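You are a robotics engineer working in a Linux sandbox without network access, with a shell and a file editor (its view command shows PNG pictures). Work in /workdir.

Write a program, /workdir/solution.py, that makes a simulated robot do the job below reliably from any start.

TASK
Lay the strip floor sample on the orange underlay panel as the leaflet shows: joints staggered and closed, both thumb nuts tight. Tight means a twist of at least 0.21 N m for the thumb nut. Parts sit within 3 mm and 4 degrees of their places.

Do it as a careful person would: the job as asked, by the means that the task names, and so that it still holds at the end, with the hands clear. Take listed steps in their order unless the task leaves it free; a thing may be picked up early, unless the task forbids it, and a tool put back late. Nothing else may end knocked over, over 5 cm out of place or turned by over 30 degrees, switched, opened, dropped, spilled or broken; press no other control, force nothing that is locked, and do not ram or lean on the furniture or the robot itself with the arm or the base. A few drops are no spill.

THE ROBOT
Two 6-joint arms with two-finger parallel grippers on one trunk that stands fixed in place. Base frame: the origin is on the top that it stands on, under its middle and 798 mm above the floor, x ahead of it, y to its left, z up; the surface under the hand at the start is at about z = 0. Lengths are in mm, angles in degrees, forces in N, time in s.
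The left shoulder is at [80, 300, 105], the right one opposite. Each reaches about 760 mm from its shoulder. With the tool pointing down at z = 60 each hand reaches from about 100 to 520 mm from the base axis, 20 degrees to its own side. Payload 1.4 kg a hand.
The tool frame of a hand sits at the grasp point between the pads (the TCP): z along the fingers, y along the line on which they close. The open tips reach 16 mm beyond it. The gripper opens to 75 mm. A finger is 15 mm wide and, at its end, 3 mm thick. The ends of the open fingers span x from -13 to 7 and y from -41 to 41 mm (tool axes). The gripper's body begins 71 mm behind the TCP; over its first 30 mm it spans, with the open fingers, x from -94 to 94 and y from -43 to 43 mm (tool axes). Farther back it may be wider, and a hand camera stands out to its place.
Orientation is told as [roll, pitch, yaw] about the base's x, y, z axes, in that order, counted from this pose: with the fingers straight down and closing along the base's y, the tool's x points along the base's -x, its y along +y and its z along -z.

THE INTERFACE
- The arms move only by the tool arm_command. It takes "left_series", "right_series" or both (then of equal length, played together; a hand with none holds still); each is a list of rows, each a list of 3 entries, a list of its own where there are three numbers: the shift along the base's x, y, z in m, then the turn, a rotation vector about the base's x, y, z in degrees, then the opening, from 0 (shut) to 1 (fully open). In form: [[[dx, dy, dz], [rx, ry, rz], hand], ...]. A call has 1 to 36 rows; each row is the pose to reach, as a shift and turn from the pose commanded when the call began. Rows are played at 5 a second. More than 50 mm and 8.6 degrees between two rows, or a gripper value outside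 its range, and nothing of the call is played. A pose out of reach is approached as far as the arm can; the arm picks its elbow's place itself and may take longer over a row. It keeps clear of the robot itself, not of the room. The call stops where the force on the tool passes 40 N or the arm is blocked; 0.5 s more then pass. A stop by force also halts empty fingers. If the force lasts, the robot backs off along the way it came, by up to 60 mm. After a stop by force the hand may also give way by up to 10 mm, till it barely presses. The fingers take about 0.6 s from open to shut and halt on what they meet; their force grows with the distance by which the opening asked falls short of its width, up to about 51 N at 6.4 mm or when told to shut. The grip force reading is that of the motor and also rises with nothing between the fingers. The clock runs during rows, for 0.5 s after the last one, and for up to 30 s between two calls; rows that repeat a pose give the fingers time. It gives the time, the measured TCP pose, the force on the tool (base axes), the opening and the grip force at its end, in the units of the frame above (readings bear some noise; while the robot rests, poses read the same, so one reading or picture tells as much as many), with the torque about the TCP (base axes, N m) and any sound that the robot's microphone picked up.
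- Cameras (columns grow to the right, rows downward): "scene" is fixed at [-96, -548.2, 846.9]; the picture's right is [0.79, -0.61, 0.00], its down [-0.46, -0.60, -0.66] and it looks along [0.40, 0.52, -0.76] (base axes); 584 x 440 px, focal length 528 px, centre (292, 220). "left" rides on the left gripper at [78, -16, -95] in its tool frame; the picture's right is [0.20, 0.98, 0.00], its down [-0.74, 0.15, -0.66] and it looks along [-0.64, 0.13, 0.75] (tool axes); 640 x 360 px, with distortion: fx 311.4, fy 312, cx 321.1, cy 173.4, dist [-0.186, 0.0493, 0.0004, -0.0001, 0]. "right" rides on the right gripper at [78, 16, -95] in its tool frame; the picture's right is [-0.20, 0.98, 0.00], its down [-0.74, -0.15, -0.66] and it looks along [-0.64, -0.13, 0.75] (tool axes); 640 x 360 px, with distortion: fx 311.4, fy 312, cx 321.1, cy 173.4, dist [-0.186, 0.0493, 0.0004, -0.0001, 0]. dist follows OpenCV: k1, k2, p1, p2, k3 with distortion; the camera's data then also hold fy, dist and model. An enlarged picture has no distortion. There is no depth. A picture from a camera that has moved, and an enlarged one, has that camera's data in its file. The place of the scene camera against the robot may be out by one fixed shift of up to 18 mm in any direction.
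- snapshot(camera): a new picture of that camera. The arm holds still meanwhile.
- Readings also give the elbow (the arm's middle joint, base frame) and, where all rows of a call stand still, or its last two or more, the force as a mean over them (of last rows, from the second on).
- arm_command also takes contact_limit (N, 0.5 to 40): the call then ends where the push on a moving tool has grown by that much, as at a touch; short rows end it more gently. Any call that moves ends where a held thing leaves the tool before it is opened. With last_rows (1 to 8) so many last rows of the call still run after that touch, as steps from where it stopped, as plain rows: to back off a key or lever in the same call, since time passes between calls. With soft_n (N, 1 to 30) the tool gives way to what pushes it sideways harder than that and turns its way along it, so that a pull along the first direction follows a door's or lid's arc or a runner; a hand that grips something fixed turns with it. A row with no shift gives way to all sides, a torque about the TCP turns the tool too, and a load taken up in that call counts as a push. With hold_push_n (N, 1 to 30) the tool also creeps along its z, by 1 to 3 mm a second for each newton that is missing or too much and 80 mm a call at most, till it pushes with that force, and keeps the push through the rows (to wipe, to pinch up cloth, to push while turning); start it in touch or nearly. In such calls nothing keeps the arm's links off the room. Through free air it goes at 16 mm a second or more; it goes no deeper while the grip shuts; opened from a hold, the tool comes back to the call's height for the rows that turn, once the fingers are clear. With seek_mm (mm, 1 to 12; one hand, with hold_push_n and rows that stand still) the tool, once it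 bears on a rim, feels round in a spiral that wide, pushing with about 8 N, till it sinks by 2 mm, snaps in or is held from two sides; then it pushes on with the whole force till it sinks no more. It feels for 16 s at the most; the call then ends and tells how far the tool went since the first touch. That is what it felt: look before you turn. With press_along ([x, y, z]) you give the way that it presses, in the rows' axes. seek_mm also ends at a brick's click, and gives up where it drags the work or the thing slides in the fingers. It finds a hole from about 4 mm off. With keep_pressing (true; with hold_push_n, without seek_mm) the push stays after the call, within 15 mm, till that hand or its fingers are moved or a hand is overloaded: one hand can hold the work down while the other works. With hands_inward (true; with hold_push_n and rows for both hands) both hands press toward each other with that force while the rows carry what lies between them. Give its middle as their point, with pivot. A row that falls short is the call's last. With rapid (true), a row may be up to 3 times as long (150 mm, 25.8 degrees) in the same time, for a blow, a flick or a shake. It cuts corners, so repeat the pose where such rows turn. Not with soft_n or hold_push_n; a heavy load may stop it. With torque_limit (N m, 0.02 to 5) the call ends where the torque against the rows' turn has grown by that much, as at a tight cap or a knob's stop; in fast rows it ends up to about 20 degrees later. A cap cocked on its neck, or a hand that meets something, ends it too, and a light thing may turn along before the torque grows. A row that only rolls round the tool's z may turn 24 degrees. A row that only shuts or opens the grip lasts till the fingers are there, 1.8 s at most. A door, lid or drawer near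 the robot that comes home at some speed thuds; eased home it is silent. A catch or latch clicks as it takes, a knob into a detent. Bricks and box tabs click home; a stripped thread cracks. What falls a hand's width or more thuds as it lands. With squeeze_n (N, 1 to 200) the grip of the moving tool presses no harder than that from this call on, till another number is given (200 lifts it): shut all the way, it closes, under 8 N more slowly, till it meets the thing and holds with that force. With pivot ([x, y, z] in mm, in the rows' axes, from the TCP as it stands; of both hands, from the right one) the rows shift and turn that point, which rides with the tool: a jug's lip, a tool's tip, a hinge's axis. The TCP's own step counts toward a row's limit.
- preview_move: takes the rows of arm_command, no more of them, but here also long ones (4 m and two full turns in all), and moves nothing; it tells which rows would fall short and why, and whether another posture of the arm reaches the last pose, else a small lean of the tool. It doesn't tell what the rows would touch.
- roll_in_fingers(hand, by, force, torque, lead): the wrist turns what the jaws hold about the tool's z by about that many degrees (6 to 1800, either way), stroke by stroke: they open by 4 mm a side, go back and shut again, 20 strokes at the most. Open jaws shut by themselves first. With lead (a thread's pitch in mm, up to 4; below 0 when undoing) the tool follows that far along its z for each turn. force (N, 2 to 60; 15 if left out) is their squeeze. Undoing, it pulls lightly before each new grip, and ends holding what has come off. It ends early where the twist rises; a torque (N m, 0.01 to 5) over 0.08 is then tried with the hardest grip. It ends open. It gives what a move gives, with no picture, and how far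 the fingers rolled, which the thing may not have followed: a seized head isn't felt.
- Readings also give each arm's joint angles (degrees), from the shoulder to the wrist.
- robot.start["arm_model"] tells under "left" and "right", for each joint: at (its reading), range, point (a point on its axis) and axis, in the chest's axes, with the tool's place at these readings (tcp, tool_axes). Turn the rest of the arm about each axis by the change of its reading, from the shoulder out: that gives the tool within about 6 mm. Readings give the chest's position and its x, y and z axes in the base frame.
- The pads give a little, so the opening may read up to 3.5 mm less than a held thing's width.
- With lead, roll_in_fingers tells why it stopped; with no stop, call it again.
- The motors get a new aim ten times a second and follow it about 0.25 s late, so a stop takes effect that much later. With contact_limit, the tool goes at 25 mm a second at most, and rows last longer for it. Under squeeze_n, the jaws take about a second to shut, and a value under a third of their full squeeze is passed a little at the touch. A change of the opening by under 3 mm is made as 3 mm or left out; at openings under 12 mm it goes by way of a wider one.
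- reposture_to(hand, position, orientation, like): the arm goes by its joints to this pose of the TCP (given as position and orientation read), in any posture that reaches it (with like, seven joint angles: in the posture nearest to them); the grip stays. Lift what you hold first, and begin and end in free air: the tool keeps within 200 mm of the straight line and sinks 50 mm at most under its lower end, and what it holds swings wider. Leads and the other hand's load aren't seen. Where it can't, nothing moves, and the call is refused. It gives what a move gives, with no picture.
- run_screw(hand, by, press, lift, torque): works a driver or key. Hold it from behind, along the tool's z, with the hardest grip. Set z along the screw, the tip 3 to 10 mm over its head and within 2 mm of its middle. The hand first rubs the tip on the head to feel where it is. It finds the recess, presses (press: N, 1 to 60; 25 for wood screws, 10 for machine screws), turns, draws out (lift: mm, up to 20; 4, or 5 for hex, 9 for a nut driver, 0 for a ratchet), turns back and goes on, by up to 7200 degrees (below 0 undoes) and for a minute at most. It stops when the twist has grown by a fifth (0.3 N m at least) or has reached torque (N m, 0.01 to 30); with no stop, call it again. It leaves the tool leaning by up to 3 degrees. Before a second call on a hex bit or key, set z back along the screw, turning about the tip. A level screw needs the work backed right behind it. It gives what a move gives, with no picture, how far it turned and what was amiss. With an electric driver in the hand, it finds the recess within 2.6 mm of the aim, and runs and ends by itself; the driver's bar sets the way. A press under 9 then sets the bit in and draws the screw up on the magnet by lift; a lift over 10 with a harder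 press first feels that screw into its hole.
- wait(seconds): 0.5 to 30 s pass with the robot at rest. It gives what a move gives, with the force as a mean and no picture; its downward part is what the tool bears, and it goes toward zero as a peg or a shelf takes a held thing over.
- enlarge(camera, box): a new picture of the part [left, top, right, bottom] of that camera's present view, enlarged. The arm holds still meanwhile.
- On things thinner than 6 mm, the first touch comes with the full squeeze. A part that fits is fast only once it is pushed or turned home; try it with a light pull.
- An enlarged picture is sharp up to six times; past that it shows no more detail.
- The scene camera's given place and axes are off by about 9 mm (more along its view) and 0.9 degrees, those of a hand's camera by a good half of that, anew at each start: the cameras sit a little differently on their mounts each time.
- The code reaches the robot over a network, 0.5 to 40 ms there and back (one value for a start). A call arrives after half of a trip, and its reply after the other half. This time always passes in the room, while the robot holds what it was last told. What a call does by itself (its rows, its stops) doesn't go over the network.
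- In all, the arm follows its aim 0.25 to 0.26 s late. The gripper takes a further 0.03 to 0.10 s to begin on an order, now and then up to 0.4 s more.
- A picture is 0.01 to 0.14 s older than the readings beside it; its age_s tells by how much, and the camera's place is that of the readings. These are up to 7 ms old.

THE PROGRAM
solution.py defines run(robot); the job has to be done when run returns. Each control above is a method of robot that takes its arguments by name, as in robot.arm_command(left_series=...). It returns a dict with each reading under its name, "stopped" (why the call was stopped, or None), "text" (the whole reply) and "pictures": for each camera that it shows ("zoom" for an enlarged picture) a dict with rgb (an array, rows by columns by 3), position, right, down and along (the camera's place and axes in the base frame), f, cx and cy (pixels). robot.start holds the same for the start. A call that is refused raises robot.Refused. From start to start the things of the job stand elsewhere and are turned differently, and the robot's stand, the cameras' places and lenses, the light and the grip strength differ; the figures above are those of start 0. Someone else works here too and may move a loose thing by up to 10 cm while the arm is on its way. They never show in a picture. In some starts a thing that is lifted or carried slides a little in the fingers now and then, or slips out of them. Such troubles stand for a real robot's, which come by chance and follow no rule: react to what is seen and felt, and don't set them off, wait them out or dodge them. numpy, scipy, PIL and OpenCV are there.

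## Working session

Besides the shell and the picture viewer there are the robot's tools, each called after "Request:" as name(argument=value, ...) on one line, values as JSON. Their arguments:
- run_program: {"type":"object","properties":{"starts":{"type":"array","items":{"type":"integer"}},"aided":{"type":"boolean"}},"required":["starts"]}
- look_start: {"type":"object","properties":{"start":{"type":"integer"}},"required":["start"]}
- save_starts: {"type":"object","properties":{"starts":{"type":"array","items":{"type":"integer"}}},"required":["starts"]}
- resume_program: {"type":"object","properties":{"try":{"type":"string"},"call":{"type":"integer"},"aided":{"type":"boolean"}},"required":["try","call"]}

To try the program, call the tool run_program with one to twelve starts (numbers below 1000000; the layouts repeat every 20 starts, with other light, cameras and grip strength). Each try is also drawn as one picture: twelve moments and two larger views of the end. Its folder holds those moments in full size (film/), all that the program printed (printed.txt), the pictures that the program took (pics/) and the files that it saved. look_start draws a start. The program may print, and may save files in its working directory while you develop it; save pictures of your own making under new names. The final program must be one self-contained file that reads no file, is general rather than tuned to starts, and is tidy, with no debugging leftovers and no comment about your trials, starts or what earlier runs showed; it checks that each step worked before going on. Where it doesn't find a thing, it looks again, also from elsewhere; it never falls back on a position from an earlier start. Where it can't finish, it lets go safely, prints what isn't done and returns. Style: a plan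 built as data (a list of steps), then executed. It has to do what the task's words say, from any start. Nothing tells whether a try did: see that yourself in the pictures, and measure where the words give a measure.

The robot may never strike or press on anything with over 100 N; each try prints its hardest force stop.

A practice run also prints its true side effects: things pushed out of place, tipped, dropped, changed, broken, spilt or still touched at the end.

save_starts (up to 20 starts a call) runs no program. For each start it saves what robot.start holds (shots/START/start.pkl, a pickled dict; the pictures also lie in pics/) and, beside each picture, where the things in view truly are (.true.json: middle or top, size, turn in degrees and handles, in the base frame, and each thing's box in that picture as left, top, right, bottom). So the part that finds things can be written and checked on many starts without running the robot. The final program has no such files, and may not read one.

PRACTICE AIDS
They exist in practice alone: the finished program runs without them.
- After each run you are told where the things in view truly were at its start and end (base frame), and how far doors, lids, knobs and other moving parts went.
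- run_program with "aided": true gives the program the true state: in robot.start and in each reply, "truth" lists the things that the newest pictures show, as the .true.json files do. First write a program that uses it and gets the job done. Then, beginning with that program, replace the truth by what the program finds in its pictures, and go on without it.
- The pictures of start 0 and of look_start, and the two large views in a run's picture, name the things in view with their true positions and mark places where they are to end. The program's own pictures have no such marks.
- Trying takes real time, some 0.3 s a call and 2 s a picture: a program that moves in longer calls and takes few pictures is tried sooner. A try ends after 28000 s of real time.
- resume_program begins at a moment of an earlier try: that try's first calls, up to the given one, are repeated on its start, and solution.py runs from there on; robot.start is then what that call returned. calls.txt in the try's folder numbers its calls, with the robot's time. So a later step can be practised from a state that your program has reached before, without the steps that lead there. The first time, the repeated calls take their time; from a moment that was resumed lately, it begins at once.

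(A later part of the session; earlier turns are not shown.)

```bash
cd /workdir; cat src/s9*.py
```

```text
# ---------------------------------------------------------------- the steps of the job

SHORT_OF_HOME = 14.0


def highest_end(offset, half_length):
    """How high the higher end of a part is over its place."""
    return offset[Z] + abs(offset[4]) * RAD * half_length


def set_strip_down(cell, shape, place):
    """Sets a strip down a little short of its place, and returns it."""
    start, inward = shift(y=-SHORT_OF_HOME) @ place, -np.sign(place[X, 3])
    arm, _ = carry(cell, shape, start)
    for _ in range(3):
        if len(cell.laid) % 2:
            # Between the heights of the rail and of the row's first strip, it moves that one up to its rail.
            first = cell.laid[-1]
            end = (inv(cell.panel.pose) @ first.pose)[X, 3] - inward * (first.shape.high[X] + shape.high[X])
            outside, inside = min(inward * (end - place[X, 3]), 1) - 4, 2
        else:
            outside = inside = 2.5
        cell.travel(arm, arm.joints(holding_at(cell, arm, shift(inward * outside, 0, STRAIGHT_RISE + 2) @ start)))
        arm.settle(holding_at(cell, arm, shift(inward * outside, 0, 13) @ start), 0.8)
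        if inside != outside:
            arm.glide(holding_at(cell, arm, shift(inward * inside, 0, 13) @ start), 20, 0.8)
        arm.glide(holding_at(cell, arm, shift(inward * inside, 0, -1) @ start), 30, 0.8)
        miss = held_off(cell, arm, start)
        dev.say('down at', miss)  #dev
        if highest_end(miss, shape.high[X]) < 4:
            strip = let_go(cell, arm)
            strip.pose = cell.panel.pose @ start @ flat(miss[X], miss[Y], 0, miss[5])
            return strip
        arm.glide(shift(z=STRAIGHT_RISE - miss[Z]) @ arm.pose)
        sight_load(cell, arm, cell.panel.pose @ start)
    raise Trouble("the %s doesn't go down between its neighbours" % shape.name)


def lying_near(cell, shape, place, bounds):
    """A loose part of that shape that lies at the place within bounds on its six freedoms, or None."""
    for part in cell.parts:
        if part.shape is shape and (np.abs(untwist(inv(cell.panel.pose @ place) @ part.pose)) < bounds).all():
            return part
    return None


def lay_strip(cell, shape, place):
    strip = lying_near(cell, shape, place, (6, 35, 2.5, 3, 3, 10)) or set_strip_down(cell, shape, place)
    for beyond, allowed in ((3, 0.9), (4, 1.1), (5, 1.5), (6, 2)):
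        offset = untwist(inv(cell.panel.pose @ place) @ strip.pose)
        frame = cell.panel.pose @ place @ shift(offset[X], offset[Y])
        arm = push(cell, strip, frame, -1, beyond - offset[Y], 6, 6 + 0.7 * abs(offset[5]))
        strip.pose = cell.panel.pose @ place @ shift(offset[X])
        miss = untwist(inv(place) @ sight_laid(cell, arm, strip, (1.5, 3, 0.15, 0.1, 0.1, 1)))
        dev.say('laid at', miss)  #dev
        if abs(miss[Y] + 0.7) + abs(miss[5]) * RAD * shape.high[X] < allowed:
            strip.pose = cell.panel.pose @ place @ shift(miss[X])
            return accept(cell, strip)
    raise Trouble("the joint of the %s doesn't close" % shape.name)


def thread_on_pins(cell, shape, place, pins, release):
    """Lowers a part over two pins of that height, lets go at the release height and returns it and the arm."""
    arm, _ = carry(cell, shape, shift(z=max(release, pins - 9)) @ place)
    for along, across in ((0, 0), (0, 0), (2, 0), (-2, 0), (0, 1.7), (0, -1.7), (4, 0), (-4, 0), (7, 0), (-7, 0)):
        cell.travel(arm, arm.joints(holding_at(cell, arm, shift(along, across, pins + 10) @ place)))
        arm.settle(holding_at(cell, arm, shift(along, across, pins + 3.5) @ place), 0.6)
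        dev.truth(cell, shape)  #dev
        arm.glide(holding_at(cell, arm, shift(along, across, pins - 10) @ place), 12, 1)
        offset = held_off(cell, arm, place)
        dev.say('on pins at', offset)  #dev
        dev.truth(cell, shape)  #dev
        if highest_end(offset, 85) < pins - 4.5:
            arm.glide(holding_at(cell, arm, shift(offset[X], offset[Y], release) @ place), 20, 1)
            dev.truth(cell, shape)  #dev
            part = let_go(cell, arm, 7)
            part.pose = cell.panel.pose @ place
            return part, arm
        arm.glide(shift(z=14) @ arm.pose)
        sight_load(cell, arm, cell.panel.pose @ shift(z=pins - 9) @ place)
    raise Trouble("the %s doesn't go onto its pins" % shape.name)


def lay_on_pins(cell, shape, place):
    pins, release = {SKIRTING: (DOWEL_TOP - WALL_TOP, -1), THRESHOLD: (STUD_TOP - UNDERLAY, 14)}[shape]
    part = lying_near(cell, shape, shift(z=pins / 2 - 4) @ place, (3, 3, pins / 2, 8, 8, 2))
    arm = min(cell.arms, key=lambda arm: norm(arm.foot[:3, 3] - cell.panel.centre))
    if part is None:
        part, arm = thread_on_pins(cell, shape, place, pins, release)
    for _ in range(4):
        offset = untwist(inv(place) @ sight_laid(cell, arm, part, (0.6, 0.6, 3, 1, 2, 0.3)))
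        dev.say('laid at', offset)  #dev
        dev.truth(cell, shape)  #dev
        if highest_end(offset, 85) < 2.2:
            part.pose = cell.panel.pose @ place
            return accept(cell, part)
        higher_end = -np.sign(offset[4]) * 55
        arm = press(cell, part, (higher_end, 7, shape.high[Z]), highest_end(offset, 55) + 4)
    raise Trouble("the %s doesn't go right down" % shape.name)


THREAD_PITCH, FLAT_TO_FLAT = 1.25, 45
SEATING_TORQUE, TIGHTENING_TORQUE = 0.25, 0.45


def turning(arm, axis, grip, first, last, pitch=0.0):
    """Rows that turn a grip clockwise about the z axis of a pose, from one angle to another, along a thread."""
    angles = -spaced(first, last, 8.2)
    return arm.joints(axis @ flat(0, 0, pitch * angles / 360, angles) @ grip)


def start_nut(cell, place):
    """Sets a nut on its stud and turns it, till a light pull shows that the thread has caught."""
    for along, across in ((0, 0), (0, 0), (3, 0), (-3, 0), (0, 3), (0, -3)):
        arm, planner = carry(cell, NUT, shift(*place[:2, 3], STUD_TOP))
        costs = planner.held_costs(arm)
        top, grip = planner.goals[costs.argmin()], inv(arm.load.pose)
        grip = shift(*apply(spin(Z, yaw_of(grip)), (along, across, 0))) @ grip
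        cell.travel(arm, arm.joints(top @ shift(z=11) @ grip))
        arm.settle(top @ shift(z=3) @ grip, 1)
        lag = max(arm.glide(top @ shift(z=10) @ grip, 20, 0.7)[Z], 0)
        arm.settle(top @ shift(z=2.5) @ grip, 0.6)
        dev.truth(cell, NUT)  #dev
        arm.glide(top @ shift(z=-3.5) @ grip, 10, 0.7)
        dev.truth(cell, NUT)  #dev
        arm.play(turning(arm, top, shift(z=-3.5) @ grip, 0, STROKE_COST / costs.min(), THREAD_PITCH))
        dev.say('first turn', STROKE_COST / costs.min(), arm.reply[arm.name + '_wrist_force'], untwist(inv(top) @ arm.pose @ arm.load.pose))  #dev
        dev.truth(cell, NUT)  #dev
        here = arm.pose
        if arm.glide(shift(z=lag + 6) @ here, 20, 0.7)[Z] > lag + 3.2:
            arm.glide(here, 20, 0.7)
            nut = let_go(cell, arm, 9)
            nut.pose = top @ shift(z=-2)
            return nut
        arm.lift(10)
    raise Trouble("the thumb nut doesn't catch on its stud")


def sight_nut(cell, arm, nut):
    """Finds the nut on its stud from close by; the arm's aim is corrected so that it is where it belongs."""
    view = cell.look(arm)
    seen = fit(Thing(NUT, nut.pose), [view], (1.2, 1.2, 1.5, 0.3, 0.3, 0.1), cell.laid)
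    dev.note('nut', cell, seen, [view], untwist(inv(nut.pose) @ seen.pose), (inv(cell.panel.pose) @ seen.pose)[2, 3].round(1))  #dev
    if seen.score < 0.5:
        raise Trouble("the thumb nut isn't on its stud")
    nut.pose = shift(z=(seen.pose - nut.pose)[Z, 3]) @ nut.pose
    arm.drift = shift(*(nut.pose - seen.pose)[:3, 3]) @ arm.drift


def plan_strokes(cell, nut):
    """The arm, the grip in the nut's frame and the angle with which to screw a nut down."""
    seat = levelled(nut.pose, BOARD_TOP + UNDERLAY + STRIP_HEIGHT + 2)
    planner, grips = Planner(cell, NUT, seat, cell.ground_without(nut)), GRIPS[NUT]
    totals = {arm: planner.laying[arm] + 2 * grips.cost + cell.parked(arm) for arm in cell.arms}
    arm = min(totals, key=lambda arm: totals[arm].min())
    if not np.isfinite(totals[arm].min()):
        raise Trouble("no hand can turn the thumb nut")
    grip = grips.poses[totals[arm].argmin()]
    costs = planner.laying_costs(arm, grip[None])[:, 0]
    stroke = round(STROKE_COST / costs.min()) // FLAT_TO_FLAT * FLAT_TO_FLAT
    return arm, inv(seat) @ planner.goals[costs.argmin()] @ shift(z=1.5) @ grip, stroke


def tighten(arm, nut, grip, turned, last):
    """Turns a seated nut on in small steps; tells whether the twist has become firm, and the angle reached."""
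    firm = 0
    while firm < 2 and turned < last:
        turned += 1 if firm else 3
        arm.play(np.tile(turning(arm, nut.pose, grip, turned, turned), (3, 1)))
        dev.say('tighten', round(turned, 1), arm.reply[arm.name + '_torque'], arm.width)  #dev
        if arm.width < 20:
            raise Trouble("the fingers slipped off the thumb nut")
        firm = (firm + 1) * (arm.reply[arm.name + "_torque"][Z] > TIGHTENING_TORQUE)
    return firm == 2, turned


def screw_down(cell, nut):
    """Turns the nut stroke by stroke, with the fingers on the same flats, till it is tight."""
    arm, grip, stroke = plan_strokes(cell, nut)
    dev.say('strokes', arm.name, stroke, untwist(grip @ inv(FINGERS_DOWN)))  #dev
    arm.opening = GRIPS[NUT].width + 10
    cell.travel(arm, arm.joints(shift(z=10) @ nut.pose @ grip), rest=2)
    for number in range(3 + 3600 // stroke):
        if number % 2 == 0:
            sight_nut(cell, arm, nut)
        arm.glide(nut.pose @ grip, 50, 0.7)
        arm.jaws(0)
        seated = arm.play(turning(arm, nut.pose, grip, 0, stroke, THREAD_PITCH), torque_limit=SEATING_TORQUE)
        if arm.width < 20:
            raise Trouble("the fingers slipped off the thumb nut")
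        tight, turned = False, (60 - yaw_of(inv(nut.pose) @ arm.pose @ inv(grip))) % 360 - 60
        dev.say('stroke', number, round(turned, 1), arm.reply[arm.name + '_torque'], arm.width, seated)  #dev
        nut.pose = shift(z=-THREAD_PITCH * turned / 360) @ nut.pose
        if seated:
            tight, turned = tighten(arm, nut, grip, turned, min(turned + 50, stroke))
            arm.play(turning(arm, nut.pose, grip, turned, turned - 3))
        arm.jaws(GRIPS[NUT].width + 10)
        if tight:
            sight_nut(cell, arm, nut)
            dev.truth(cell, NUT)  #dev
            return arm.lift(25)
        arm.play(turning(arm, nut.pose, grip, turned, 0))
    raise Trouble("the thumb nut doesn't get tight")


def fit_nut(cell, shape, place):
    nut = lying_near(cell, shape, place, (4, 4, 11, 12, 12, 181)) or start_nut(cell, place)
    nut.pose = levelled(cell.panel.pose @ place, nut.pose[Z, 3])
    screw_down(cell, nut)
    if (nut.pose - cell.panel.pose @ place)[Z, 3] > 3:
        raise Trouble("the thumb nut is tight, but not down on the bar")
    accept(cell, nut)


def lift_clear(cell, arm):
    """Lifts a hand a little; fingers that may be round a part which they don't carry are opened first."""
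    if not cell.parked(arm):
        if not arm.load and 8 < arm.width < FULL_OPENING - 4:
            arm.jaws(arm.width + OPEN_TO_LEAVE + 3)
        arm.lift(25)


def recover(cell):
    """Lifts the hands clear after a mishap and looks at everything anew."""
    for arm in cell.arms:
        lift_clear(cell, arm)
    cell.sure = False
    for arm in sorted(cell.arms, key=lambda arm: -arm.pose[Z, 3]):
        cell.park(arm)
    for arm in cell.arms:
        arm.anchor(arm.aim)
    take_stock(cell)


Step = collections.namedtuple("Step", "name action shape place")


def make_plan():
    plan = []
    for row, (left, right) in enumerate([(LONG, SHORT), (SHORT, LONG)] * 2):
        y = WALL_Y - 25 - ROW_PITCH * row
        plan += [Step("row %d, left strip" % (row + 1), lay_strip, left, shift(left.high[X] - 120, y, UNDERLAY)),
                 Step("row %d, right strip" % (row + 1), lay_strip, right, shift(120 - right.high[X], y, UNDERLAY))]
    return plan + [
        Step("skirting", lay_on_pins, SKIRTING, shift(0, DOWEL_Y - 3, WALL_TOP)),
        Step("threshold bar", lay_on_pins, THRESHOLD, shift(0, STUD_Y, UNDERLAY)),
        Step("left thumb nut", fit_nut, NUT, shift(-STUD_X, STUD_Y, UNDERLAY + STRIP_HEIGHT)),
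        Step("right thumb nut", fit_nut, NUT, shift(STUD_X, STUD_Y, UNDERLAY + STRIP_HEIGHT))]


def carry_out(cell, step):
    """Does a step; after a mishap it looks at everything anew and tries again."""
    for cell.setbacks in range(8):
        try:
            if cell.setbacks:
                recover(cell)
            make_room(cell, step.shape, step.place)
            return step.action(cell, step.shape, step.place)
        except cell.mishaps as trouble:
            print("%s: %s" % (step.name, trouble))
            dev.say('TROUBLE', step.name, trouble)  #dev
    raise Trouble("too many setbacks")


def withdraw(cell, arm):
    """Puts down what the hand still holds, if need be right below it, and takes the hand away."""
    try:
        if arm.load:
            put_down(cell, arm, Planner(cell, arm.load.shape))
    except cell.mishaps:
        if arm.load:
            corners = apply(arm.pose, arm.load.corners)
            arm.glide(shift(z=-Ground(cell.things(), bare=True).room(corners, 0)) @ arm.pose, 40)
            let_go(cell, arm)
    lift_clear(cell, arm)
    cell.park(arm)


def run(robot):
    robot = dev.Proxy(robot)  #dev
    cell, plan = Cell(robot), make_plan()
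    try:
        survey(cell)
        dev.trim(plan)  #dev
        while plan:
            dev.checkpoint(cell, plan[0].name, left=len(plan))  #dev
            dev.say('STEP', plan[0].name)  #dev
            carry_out(cell, plan[0])
            del plan[0]
        print("The floor sample is laid, and both thumb nuts are tight.")
    except cell.mishaps as trouble:
        print("Stopped: %s. Not done: %s." % (trouble, "; ".join(step.name for step in plan)))
    for arm in sorted(cell.arms, key=cell.parked):
        try:
            withdraw(cell, arm)
        except cell.mishaps as trouble:
            print("The %s hand is not clear: %s." % (arm.name, trouble))
    dev.finish(cell)  #dev
```

```bash
cd /workdir; cat dev/lg; for s in 217 218 209 214 219; do echo == $s; grep -n "TROUBLE\|^STEP\|CHECKPOINT" runs/023_start$s/log.txt | grep -v "^[0-9]*:STEP" | cut -c1-150; done
```

```text
#!/bin/bash
# lg run [pattern to drop]
d=$(ls -d /workdir/runs/*_start$1 | tail -1); grep -v -E "^(learn|spot|misses|leaflet|board|stock| +-?[0-9]|${2:-zzz})" $d/log.txt | sed -E 's/ +/ /g; s/\[ /[/g' | cut -c1-170
== 217
85:CHECKPOINT call 64 row 1, left strip t 127.4
120:CHECKPOINT call 102 row 1, right strip t 205.0
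152:CHECKPOINT call 137 row 2, left strip t 280.5
163:TROUBLE row 2, left strip the fingers don't get down round the short strip
207:CHECKPOINT call 223 row 2, right strip t 467.9
238:CHECKPOINT call 257 row 3, left strip t 540.8
267:CHECKPOINT call 288 row 3, right strip t 607.5
295:CHECKPOINT call 319 row 4, left strip t 666.0
336:CHECKPOINT call 367 row 4, right strip t 761.4
375:CHECKPOINT call 408 skirting t 841.2
416:CHECKPOINT call 455 threshold bar t 926.0
424:TROUBLE threshold bar the fingers don't get down round the threshold bar
455:CHECKPOINT call 518 left thumb nut t 1038.8
520:CHECKPOINT call 610 right thumb nut t 1274.9
== 218
83:CHECKPOINT call 64 row 1, left strip t 131.6
114:CHECKPOINT call 98 row 1, right strip t 202.1
158:TROUBLE row 1, right strip the fingers don't get down beside the short strip
179:CHECKPOINT call 195 row 2, left strip t 398.7
227:CHECKPOINT call 250 row 2, right strip t 501.2
256:CHECKPOINT call 283 row 3, left strip t 568.8
293:CHECKPOINT call 323 row 3, right strip t 652.1
345:CHECKPOINT call 382 row 4, left strip t 770.0
390:CHECKPOINT call 434 row 4, right strip t 870.2
416:TROUBLE row 4, right strip the long strip slipped out of the fingers
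453:CHECKPOINT call 530 skirting t 1060.6
482:CHECKPOINT call 559 threshold bar t 1115.7
521:CHECKPOINT call 596 left thumb nut t 1185.7
586:CHECKPOINT call 688 right thumb nut t 1417.8
590:TROUBLE right thumb nut the thumb nut isn't where it was
== 209
85:CHECKPOINT call 64 row 1, left strip t 125.0
123:CHECKPOINT call 105 row 1, right strip t 209.0
160:CHECKPOINT call 145 row 2, left strip t 296.0
196:CHECKPOINT call 182 row 2, right strip t 370.5
234:CHECKPOINT call 225 row 3, left strip t 463.7
265:CHECKPOINT call 258 row 3, right strip t 527.8
295:CHECKPOINT call 291 row 4, left strip t 593.8
347:CHECKPOINT call 349 row 4, right strip t 702.8
406:CHECKPOINT call 416 skirting t 833.4
424:TROUBLE skirting the skirting isn't where it was
434:TROUBLE skirting no skirting is to be found
461:TROUBLE skirting the skirting isn't where it was
505:CHECKPOINT call 650 threshold bar t 1325.6
550:CHECKPOINT call 692 left thumb nut t 1406.4
611:CHECKPOINT call 780 right thumb nut t 1628.1
644:TROUBLE right thumb nut the way is out of the left arm's reach
== 214
83:CHECKPOINT call 64 row 1, left strip t 122.8
128:CHECKPOINT call 111 row 1, right strip t 214.5
160:CHECKPOINT call 145 row 2, left strip t 280.1
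196:CHECKPOINT call 183 row 2, right strip t 354.5
232:CHECKPOINT call 221 row 3, left strip t 430.0
296:CHECKPOINT call 285 row 3, right strip t 556.4
323:CHECKPOINT call 315 row 4, left strip t 615.3
373:CHECKPOINT call 373 row 4, right strip t 738.6
423:CHECKPOINT call 424 skirting t 845.0
429:TROUBLE skirting the skirting isn't where it was
448:TROUBLE skirting the skirting isn't where it was
489:CHECKPOINT call 548 threshold bar t 1084.8
530:CHECKPOINT call 593 left thumb nut t 1171.0
598:CHECKPOINT call 691 right thumb nut t 1414.3
== 219
77:CHECKPOINT call 64 row 1, left strip t 127.7
81:TROUBLE row 1, left strip the long strip isn't where it was
125:CHECKPOINT call 161 row 1, right strip t 345.0
154:CHECKPOINT call 192 row 2, left strip t 406.3
184:CHECKPOINT call 224 row 2, right strip t 465.8
225:CHECKPOINT call 274 row 3, left strip t 565.3
250:TROUBLE row 3, left strip the long strip slipped out of the fingers
308:CHECKPOINT call 412 row 3, right strip t 869.0
350:CHECKPOINT call 461 row 4, left strip t 958.3
354:TROUBLE row 4, left strip the short strip isn't where it was
401:TROUBLE row 4, left strip the short strip slipped out of the fingers
483:TROUBLE row 4, left strip the short strip can't be brought to its place
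564:TROUBLE row 4, left strip the short strip can't be brought to its place
647:TROUBLE row 4, left strip the short strip can't be brought to its place
726:TROUBLE row 4, left strip the short strip can't be brought to its place
808:TROUBLE row 4, left strip the short strip can't be brought to its place
884:TROUBLE row 4, left strip the short strip can't be brought to its place
```

```bash
cd /workdir; sed -n '77,125p;225,310p' runs/023_start219/log.txt | grep -v "^ *\(glide\|settle\)" | sed -E 's/ +/ /g' | cut -c1-400
```

```text
CHECKPOINT call 64 row 1, left strip t 127.7
STEP row 1, left strip
move long strip right 2.2 False [ 8.9 0. 19.61 0. -12. 0. ]
[2] inspect long strip s0.26 e[0.28 0.08] n252 [ 0.89 -6.54 1.25 -0.95 0.39 2.67] t 135.5
TROUBLE row 1, left strip the long strip isn't where it was
[3] refind panel s0.74 e[0.86 0.72] n1561 [-1.06 -0.44 -0.71 -0.03 0.04 0.09] t 177.7
stock [('ski', 373.0, 220.0, 33.0, 3, np.float64(0.81)), ('lon', 523.0, 114.0, 16.0, -86, np.float64(0.81)), ('lon', 359.0, 106.0, 18.0, -88, np.float64(0.83)), ('lon', 441.0, 110.0, 16.0, -87, np.float64(0.82)), ('thr', 374.0, -531.0, 16.0, 46, np.float64(0.7)), ('sho', 619.0, -373.0, 15.0, -168, np.float64(0.76)), ('sho', 486.0, -345.0, 16.0, 153, np.float64(0.75)), ('sho', 384.0, -342.0, 18.0, 
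[4] refind panel s0.74 e[0.86 0.72] n1561 [ 0.01 -0. -0.71 -0.04 0.03 0. ] t 205.3
stock [('ski', 373.0, 220.0, 32.0, 3, np.float64(0.73)), ('lon', 524.0, 114.0, 14.0, -86, np.float64(0.82)), ('lon', 359.0, 106.0, 16.0, -88, np.float64(0.81)), ('lon', 442.0, 110.0, 15.0, -87, np.float64(0.81)), ('thr', 373.0, -531.0, 15.0, 46, np.float64(0.71)), ('sho', 619.0, -372.0, 15.0, -169, np.float64(0.75)), ('sho', 486.0, -345.0, 15.0, 153, np.float64(0.76)), ('sho', 383.0, -342.0, 18.0,
[5] refind panel s0.74 e[0.8 0.74] n1575 [ 0.84 0.76 0.44 0.04 -0.14 0.1 ] t 229.9
stock [('ski', 373.0, 220.0, 32.0, 3, np.float64(0.73)), ('lon', 524.0, 114.0, 15.0, -86, np.float64(0.85)), ('lon', 359.0, 106.0, 16.0, -88, np.float64(0.84)), ('lon', 442.0, 110.0, 15.0, -87, np.float64(0.82)), ('thr', 373.0, -530.0, 17.0, 46, np.float64(0.7)), ('sho', 619.0, -372.0, 15.0, -168, np.float64(0.77)), ('sho', 486.0, -345.0, 15.0, 153, np.float64(0.74)), ('sho', 383.0, -341.0, 19.0, 
[6] refind panel s0.76 e[0.84 0.75] n1544 [-0.61 -0.13 -0.02 -0.01 -0.1 0. ] t 254.3
stock [('ski', 373.0, 220.0, 35.0, 3, np.float64(0.72)), ('lon', 524.0, 114.0, 15.0, -86, np.float64(0.81)), ('lon', 359.0, 106.0, 17.0, -88, np.float64(0.83)), ('lon', 442.0, 110.0, 15.0, -87, np.float64(0.82)), ('thr', 373.0, -531.0, 16.0, 46, np.float64(0.71)), ('sho', 618.0, -372.0, 16.0, -168, np.float64(0.8)), ('sho', 486.0, -345.0, 14.0, 153, np.float64(0.74)), ('sho', 383.0, -341.0, 19.0, 
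[7] refind panel s0.76 e[0.84 0.75] n1544 [ 0.02 0. -0.02 -0.01 -0.11 0.01] t 254.3
move long strip right 4.6 False [ 2.14 -0. 19.88 28.16 -0. 177.78]
[8] inspect long strip s0.82 e[0.87 0.8 ] n202 [-0.87 -0.42 1.76 1.13 0.79 0.23] t 271.4
move long strip right 5.2 False [ 2.14 -0. 19.88 28.16 -0. 177.78]
[9] last long strip s0.90 e[0.81 0.33] n70 [-2.44 1.19 0.51 0.49 -0.01 -0.15] t 276.1
width 49.2 54.4
sighting 0.81 [-0. 50. 14.]
[10] panel panel s0.84 e[0.88 0.33] n122 [-2.14 0.44 0.17 -0.13 0.23 -0.29] t 289.6
[11] held long strip s0.88 e[0.73 0.53] n58 [ 0.89 -0.52 -0.75 -0.44 0.11 0.03] t 289.6
[12] held long strip s0.88 e[0.73 0.54] n58 [ 0. -0. -0.02 -0.04 -0.02 -0.02] t 304.9
down at [ 2.77 -0.18 0.74 -0.3 -0.11 0.07]
push right 72 [ 0. -29.9 22.97 -7.85 -7.85 -89.75]
[13] panel panel s0.92 e[0.72 0.93] n267 [-1.02 -0. 0.37 0.19 -0.11 -0.43] t 327.2
[14] laid long strip s0.89 e[0.87 0.73] n103 [ 1.03 0.11 0.06 -0.02 -0.03 0.09] t 327.2
laid at [ 3.81 0.11 0.06 -0.02 -0.03 0.09]
push right 72 [ 0. -29.9 22.97 -7.85 -7.85 -89.75]
[15] panel panel s0.90 e[0.88 0.33] n168 [-0.64 -0.01 0.13 0.18 0.04 -0.37] t 343.9
[16] laid long strip s0.91 e[0.8 0.78] n90 [ 0.24 0.1 0.03 -0.02 -0. 0.04] t 343.9
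laid at [ 4.05 0.1 0.03 -0.02 -0. 0.04]
CHECKPOINT call 161 row 1, right strip t 345.0
CHECKPOINT call 274 row 3, left strip t 565.3
STEP row 3, left strip
move long strip left 15.3 True [ 26.94 0. 19.19 -18.82 0. 179.01]
[41] inspect long strip s0.70 e[0.6 0.48] n228 [-0.91 0.05 5.08 -0.54 0.39 0.4 ] t 574.9
move long strip left 14.9 True [-31. 0. 18.5 0. 0. 180. ]
[42] last long strip s0.87 e[0.77 0.33] n58 [-0.5 -0.36 -1.65 0.2 -0.27 0.14] t 578.1
width 49.2 53.9
[43] held long strip s0.94 e[0.73 0.33] n37 [-0.77 0.1 -0.35 0.28 0.4 -0.04] t 593.4
move long strip right 4.0 False [ -2.14 0. 19.88 0. -18. 0. ]
[44] inspect long strip s0.88 e[0.86 0.86] n229 [ 1.88 0.23 -0.42 -0.85 0.32 -0.13] t 613.6
move long strip right 4.0 False [ -2.14 0. 19.88 0. -18. 0. ]
[45] last long strip s0.91 e[0.33 0.8 ] n69 [ 1.12 0.55 -0.89 -0.19 -0.38 -0.02] t 618.2
width 49.2 53.7
sighting 0.65 [ -0. -25. 25.]
 STOP right 629.3 stopped in row 4 (right hand): the held thing left the tool; the commanded pose is now the measured one
TROUBLE row 3, left strip the long strip slipped out of the fingers
[46] refind panel s0.76 e[0.66 0.81] n1234 [-0.81 0.23 -0.61 0.03 -0.07 -0.03] t 671.6
stock [('ski', 373.0, 220.0, 33.0, 3, np.float64(0.73)), ('sho', 619.0, -373.0, 15.0, -168, np.float64(0.68)), ('thu', 549.0, 268.0, 8.0, -93, np.float64(0.86)), ('lon', 285.0, 31.0, 18.0, 41, np.float64(0.72)), ('thr', 372.0, -531.0, 16.0, 46, np.float64(0.61)), ('sho', 484.0, -346.0, 16.0, 153, np.float64(0.62)), ('thu', 589.0, -491.0, 14.0, 90, np.float64(0.64))]
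[47] refind panel s0.76 e[0.67 0.79] n1341 [ 0.31 0.37 -0.2 0.13 -0.04 -0.09] t 703.8
stock [('ski', 373.0, 220.0, 33.0, 3, np.float64(0.74)), ('sho', 619.0, -373.0, 14.0, -168, np.float64(0.75)), ('thu', 549.0, 268.0, 8.0, -93, np.float64(0.85)), ('lon', 285.0, 31.0, 16.0, 41, np.float64(0.77)), ('thu', 589.0, -490.0, 15.0, 90, np.float64(0.69)), ('thr', 373.0, -531.0, 16.0, 46, np.float64(0.65)), ('sho', 484.0, -346.0, 16.0, 153, np.float64(0.63))]
[48] refind panel s0.73 e[0.65 0.8 ] n1240 [ 0.44 -0.18 0.4 0.23 -0.27 -0.03] t 733.4
stock [('ski', 373.0, 220.0, 33.0, 3, np.float64(0.76)), ('sho', 619.0, -373.0, 14.0, -168, np.float64(0.79)), ('thu', 549.0, 268.0, 8.0, -93, np.float64(0.86)), ('lon', 285.0, 31.0, 16.0, 41, np.float64(0.82)), ('thu', 589.0, -491.0, 14.0, 90, np.float64(0.76)), ('sho', 484.0, -345.0, 17.0, 153, np.float64(0.67)), ('thr', 373.0, -531.0, 16.0, 46, np.float64(0.65))]
[49] refind panel s0.76 e[0.69 0.79] n1343 [ 0.76 -0.41 0.52 0.09 0.02 -0.03] t 766.0
stock [('ski', 373.0, 220.0, 33.0, 3, np.float64(0.77)), ('sho', 619.0, -373.0, 14.0, -168, np.float64(0.75)), ('thu', 548.0, 268.0, 8.0, -93, np.float64(0.85)), ('lon', 285.0, 31.0, 16.0, 41, np.float64(0.82)), ('thu', 590.0, -490.0, 13.0, 90, np.float64(0.73)), ('sho', 484.0, -345.0, 17.0, 153, np.float64(0.68)), ('thr', 373.0, -531.0, 16.0, 46, np.float64(0.65))]
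[50] refind panel s0.76 e[0.69 0.79] n1343 [-0. 0. 0.52 0.09 0.02 -0. ] t 766.0
move long strip right 4.1 False [ -2.14 0. 19.88 0. -18. 0. ]
[51] inspect long strip s0.75 e[0.62 0.73] n239 [ 2.29 -0.14 -0.02 -0.31 -3.24 0.41] t 779.9
move long strip right 4.7 False [ 16.85 0. 19.96 0. -24. 0. ]
[52] last long strip s0.91 e[0.33 0.72] n60 [ 1.42 0.19 0.49 0.17 -0.1 -0.05] t 784.7
width 49.2 54.2
sighting 0.79 [ -0. -50. 40.]
[53] panel panel s0.83 e[0.56 0.86] n183 [ 0.73 -0.27 0.65 -0.2 -0.14 0.03] t 800.1
[54] held long strip s0.80 e[0.33 0.81] n46 [ 1.28 1.76 -0.57 1.08 -2.86 -0.13] t 800.1
[55] held long strip s0.73 e[0.33 0.53] n61 [18.65 0.7 1.68 3.81 -1.45 0.39] t 812.6
down at [20.84 0.58 2.76 3.63 -1.29 0.24]
sighting 0.72 [-25. -25. 40.]
[56] panel panel s0.89 e[0.49 0.65] n143 [-1.17 0.27 -0.49 -0.01 0.05 -0.15] t 816.1
[57] held long strip s0.84 e[0.32 0.75] n56 [-0.95 -0.82 -2.12 0.11 2.44 -0.96] t 816.1
[58] held long strip s0.85 e[0.33 0.52] n32 [-13.59 -0.68 -0.41 -2.55 3.88 0.17] t 831.2
down at [-12.01 -1.45 4.73 -3.01 4.06 0. ]
sighting 0.76 [ -0. -50. 25.]
[59] panel panel s0.84 e[0.47 0.75] n197 [ 1.22 -0.15 0.42 -0.09 -0.07 0.2 ] t 834.7
[60] held long strip s0.74 e[0.33 0.66] n50 [ 1.45 0.29 0.62 -0.07 -0.98 0.56] t 834.7
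[61] held long strip s0.70 e[0.33 0.6 ] n32 [ 1.52 0.75 0.88 -0.02 -0.79 0.87] t 842.2
down at [ 8.36 -0.39 1.14 -0.29 -1.88 1.12]
push right 72 [ 0. -27.64 23.43 -15.69 -15.69 -89. ]
[62] panel panel s0.87 e[0.55 0.87] n180 [-0.55 0.14 -0.08 -0.06 -0.08 -0.21] t 867.9
[63] laid long strip s0.83 e[0.67 0.7 ] n129 [-9.1 -0.47 0.45 -0.17 -0.06 0.18] t 867.9
laid at [-0.74 -0.47 0.45 -0.17 -0.06 0.18]
CHECKPOINT call 412 row 3, right strip t 869.0
STEP row 3, right strip
move short strip right 13.7 True [ 0.05 -0. 19.14 9.42 -0. 179.75]
```

```bash
cd /workdir; sed -n '350,485p' runs/023_start219/log.txt | grep -v "^ *\(glide\|settle\)" | sed -E 's/ +/ /g' | cut -c1-300
```

```text
CHECKPOINT call 461 row 4, left strip t 958.3
STEP row 4, left strip
move short strip right 29.1 True [ 15.07 -0. 19.56 55.62 -0. 171.19]
[74] inspect short strip s0.47 e[0.48 0.53] n249 [ 0.69 -0.52 1.97 0.06 0.42 -0.5 ] t 967.5
TROUBLE row 4, left strip the short strip isn't where it was
[75] refind panel s0.74 e[0.75 0.8 ] n1314 [-0.48 0.72 -0.02 -0.15 -0.15 0.15] t 1005.7
stock [('ski', 373.0, 220.0, 34.0, 3, np.float64(0.79)), ('thu', 547.0, 267.0, 10.0, -93, np.float64(0.84)), ('thu', 589.0, -489.0, 14.0, 90, np.float64(0.78)), ('thr', 373.0, -531.0, 16.0, 46, np.float64(0.67)), ('sho', 618.0, -372.0, 16.0, -168, np.float64(0.79))]
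[76] refind panel s0.74 e[0.78 0.72] n1283 [ 0.43 -0.22 -0.14 -0.11 -0.32 0.05] t 1032.2
stock [('ski', 373.0, 220.0, 35.0, 3, np.float64(0.78)), ('thu', 547.0, 267.0, 11.0, -93, np.float64(0.84)), ('thu', 590.0, -489.0, 14.0, 90, np.float64(0.78)), ('thr', 373.0, -531.0, 16.0, 46, np.float64(0.7)), ('sho', 618.0, -371.0, 16.0, -168, np.float64(0.81))]
[77] refind panel s0.75 e[0.74 0.61] n1314 [-0.44 -0.28 -0.87 -0.1 -0.07 0.02] t 1055.8
stock [('ski', 373.0, 220.0, 37.0, 3, np.float64(0.75)), ('thu', 546.0, 267.0, 12.0, -93, np.float64(0.81)), ('thu', 591.0, -490.0, 14.0, 90, np.float64(0.75)), ('thr', 374.0, -531.0, 15.0, 46, np.float64(0.71)), ('sho', 618.0, -371.0, 16.0, -168, np.float64(0.77))]
[78] refind panel s0.75 e[0.74 0.61] n1414 [ 0.01 0.02 -0.94 -0.16 -0.08 -0. ] t 1086.7
stock [('ski', 373.0, 220.0, 35.0, 3, np.float64(0.77)), ('thu', 546.0, 267.0, 12.0, -93, np.float64(0.84)), ('thu', 591.0, -490.0, 13.0, 90, np.float64(0.74)), ('thr', 374.0, -532.0, 15.0, 46, np.float64(0.7)), ('sho', 619.0, -372.0, 16.0, -168, np.float64(0.78))]
[79] refind panel s0.75 e[0.74 0.61] n1397 [-0.02 -0.01 -0.95 -0.16 -0.08 0.01] t 1086.7
move short strip right 72.5 True [ 15.07 -0. 19.56 55.62 -0. 171.19]
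[80] inspect short strip s0.72 e[0.65 0.78] n250 [ 0.4 1.84 1.74 2.41 0.3 -0.66] t 1097.1
move short strip right 72.3 True [ 15.07 -0. 19.56 55.62 -0. 171.19]
[81] last short strip s0.68 e[0.44 0.43] n103 [-0.19 1.37 2.44 0.28 1.26 0.05] t 1101.6
width 49.2 54.0
[82] held short strip s0.70 e[0.66 0.85] n68 [-0.12 -0.77 0.15 -1.44 0.79 -0.09] t 1113.5
move short strip left 70.4 True [ -1. 0. 18.5 0. 0. 180. ]
[83] inspect short strip s0.71 e[0.52 0.54] n218 [ 1.11 -0.18 -3.14 -0.63 -0.24 0.36] t 1139.6
move short strip left 69.6 True [ -1. 0. 18.5 0. 0. 180. ]
[84] last short strip s0.92 e[0.81 0.73] n71 [-0.51 1.03 -0.51 0.48 0.05 -0.19] t 1143.4
width 49.2 54.1
[85] held short strip s0.86 e[0.79 0.87] n58 [-0.48 0.34 0.65 -0.05 -0.29 0.1 ] t 1152.5
move short strip left 69.7 True [ -1. 0. 18.5 0. 0. 180. ]
[86] inspect short strip s0.67 e[0.76 0.75] n198 [-0.31 -0.53 1.24 -0.87 -0.23 0.11] t 1163.9
move short strip right 70.1 True [ 1.1 -0. 19.61 18.82 -0. 179.01]
[87] last short strip s0.93 e[0.8 0.79] n73 [ 0.24 -0.87 -1.94 0.54 0.1 -0.14] t 1174.2
width 49.2 53.4
 STOP right 1191.2 stopped in row 11 (right hand): the held thing left the tool; the commanded pose is now the measured one
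TROUBLE row 4, left strip the short strip slipped out of the fingers
[88] refind panel s0.83 e[0.82 0.88] n1403 [-0.5 0.06 -0.18 -0.06 -0.07 -0.15] t 1234.2
stock [('ski', 373.0, 220.0, 35.0, 3, np.float64(0.83)), ('thu', 546.0, 268.0, 13.0, -93, np.float64(0.85)), ('thu', 589.0, -490.0, 15.0, 90, np.float64(0.87)), ('thr', 373.0, -532.0, 16.0, 46, np.float64(0.75)), ('sho', 282.0, -68.0, 17.0, -102, np.float64(0.68))]
[89] refind panel s0.82 e[0.8 0.88] n1296 [-0.25 -0.01 0.07 -0.03 -0.02 -0.04] t 1262.5
stock [('ski', 373.0, 220.0, 35.0, 3, np.float64(0.82)), ('thu', 546.0, 268.0, 12.0, -93, np.float64(0.83)), ('thu', 588.0, -490.0, 16.0, 90, np.float64(0.82)), ('thr', 373.0, -532.0, 17.0, 46, np.float64(0.73)), ('sho', 282.0, -68.0, 17.0, -102, np.float64(0.67))]
[90] refind panel s0.82 e[0.78 0.87] n1382 [ 0.35 -0.05 -0.08 -0.06 -0.08 0.04] t 1291.9
stock [('ski', 373.0, 220.0, 35.0, 3, np.float64(0.83)), ('thu', 546.0, 268.0, 12.0, -94, np.float64(0.84)), ('thu', 588.0, -489.0, 17.0, 90, np.float64(0.77)), ('thr', 373.0, -532.0, 17.0, 46, np.float64(0.73)), ('sho', 281.0, -68.0, 17.0, -102, np.float64(0.7))]
[91] refind panel s0.78 e[0.67 0.81] n1453 [-0.03 -0.05 -0. -0.11 -0.04 -0.02] t 1320.1
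stock [('ski', 373.0, 220.0, 35.0, 3, np.float64(0.85)), ('thu', 546.0, 268.0, 11.0, -94, np.float64(0.85)), ('thu', 588.0, -489.0, 17.0, 91, np.float64(0.76)), ('thr', 372.0, -531.0, 18.0, 46, np.float64(0.7)), ('sho', 281.0, -67.0, 18.0, -102, np.float64(0.68))]
[92] refind panel s0.78 e[0.67 0.81] n1453 [ 0. -0. 0. -0.11 -0.04 -0. ] t 1320.1
move short strip left 71.4 True [ 9.95 0. 19.14 0. -6. 0. ]
[93] inspect short strip s0.61 e[0.61 0.81] n186 [-0.85 -0.11 -0.27 -0.14 -0.56 0.2 ] t 1340.5
move short strip right 70.8 True [ 11.1 -0. 19.61 18.82 -0. 179.01]
[94] last short strip s0.87 e[0.78 0.78] n91 [ 0.2 0.68 -0.99 -0.01 0.01 0.15] t 1350.5
width 49.2 53.9
[95] held short strip s0.92 e[0.78 0.86] n65 [-1.29 -0.59 0.35 0.03 0.06 0.13] t 1361.6
move short strip right 69.7 True [ -1. 0. 18.5 0. 0. 180. ]
[96] inspect short strip s0.75 e[0.53 0.45] n172 [ 0.64 0.47 -1.29 -0.26 0.04 -0. ] t 1372.8
move short strip right 69.6 True [ -1. 0. 18.5 0. 0. 180. ]
[97] last short strip s0.87 e[0.79 0.65] n71 [-0.13 -0.45 0.26 0.13 -0.06 -0.02] t 1376.3
width 49.2 53.8
[98] held short strip s0.88 e[0.78 0.83] n64 [-0.74 0.5 0.12 0.11 0. -0.43] t 1385.2
move short strip right 70.2 True [ -1. 0. 18.5 0. 0. 180. ]
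[99] inspect short strip s0.76 e[0.62 0.54] n169 [ 1.64 -0.9 0.5 -0.16 -0.52 0.32] t 1398.9
move short strip right 70.0 True [ -1. 0. 18.5 0. 0. 180. ]
[100] last short strip s0.89 e[0.77 0.69] n89 [-1.18 0.33 -0.93 -0.36 0.17 -0.13] t 1401.9
width 49.2 53.9
[101] held short strip s0.88 e[0.75 0.82] n65 [-0.54 0.21 0.05 0.44 0.23 -0.21] t 1409.7
move short strip left 70.0 True [-12.14 0. 19.88 0. -18. 0. ]
[102] inspect short strip s0.69 e[0.7 0.65] n249 [ 0.44 -0.23 2.67 0.68 0.27 0.62] t 1431.2
move short strip left 70.3 True [-12.14 0. 19.88 0. -18. 0. ]
[103] last short strip s0.89 e[0.83 0.81] n86 [ 0.41 1.31 -1.03 -0.82 -0.31 0.04] t 1436.8
width 48.8 54.5
[104] held short strip s0.89 e[0.86 0.81] n67 [ 0.56 0.1 -0.29 -0.01 -0.39 -0.2 ] t 1445.3
move short strip left 69.9 True [ -1.1 0. 19.61 0. -12. 0. ]
[105] inspect short strip s0.66 e[0.68 0.79] n216 [-0.42 -2.6 -0.71 -0.12 -0.26 -0.45] t 1459.6
move short strip right 69.5 True [ -1. 0. 18.5 0. 0. 180. ]
[106] last short strip s0.86 e[0.75 0.78] n88 [-1.02 0.85 -0.71 -0.28 0.2 0.09] t 1470.2
width 49.2 53.7
[107] held short strip s0.89 e[0.75 0.84] n64 [-0.32 -0.14 0.16 0.37 -0. -0.25] t 1478.5
move short strip left 70.4 True [ -1.1 0. 19.61 0. -12. 0. ]
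[108] inspect short strip s0.74 e[0.66 0.81] n196 [ 0.96 -0.85 0.69 -0.06 0.14 0.47] t 1502.7
move short strip right 69.6 True [ -1. 0. 18.5 0. 0. 180. ]
[109] last short strip s0.88 e[0.76 0.7 ] n86 [-1.16 0.02 -1.85 -0.4 -0.2 -0.17] t 1513.1
width 49.2 53.6
[110] held short strip s0.87 e[0.73 0.81] n66 [-0.34 -0.38 -0.11 0.19 0.21 -0.36] t 1523.9
TROUBLE row 4, left strip the short strip can't be brought to its place
[111] refind panel s0.77 e[0.73 0.8 ] n1216 [ 0.36 0.17 0.12 -0.07 0.01 0.05] t 1579.1
stock [('ski', 373.0, 221.0, 34.0, 3, np.float64(0.8)), ('thu', 546.0, 269.0, 12.0, -93, np.float64(0.77)), ('thu', 588.0, -489.0, 17.0, 91, np.float64(0.76)), ('thr', 373.0, -531.0, 16.0, 46, np.float64(0.7)), ('sho', 260.0, -91.0, 17.0, -79, np.float64(0.68))]
```

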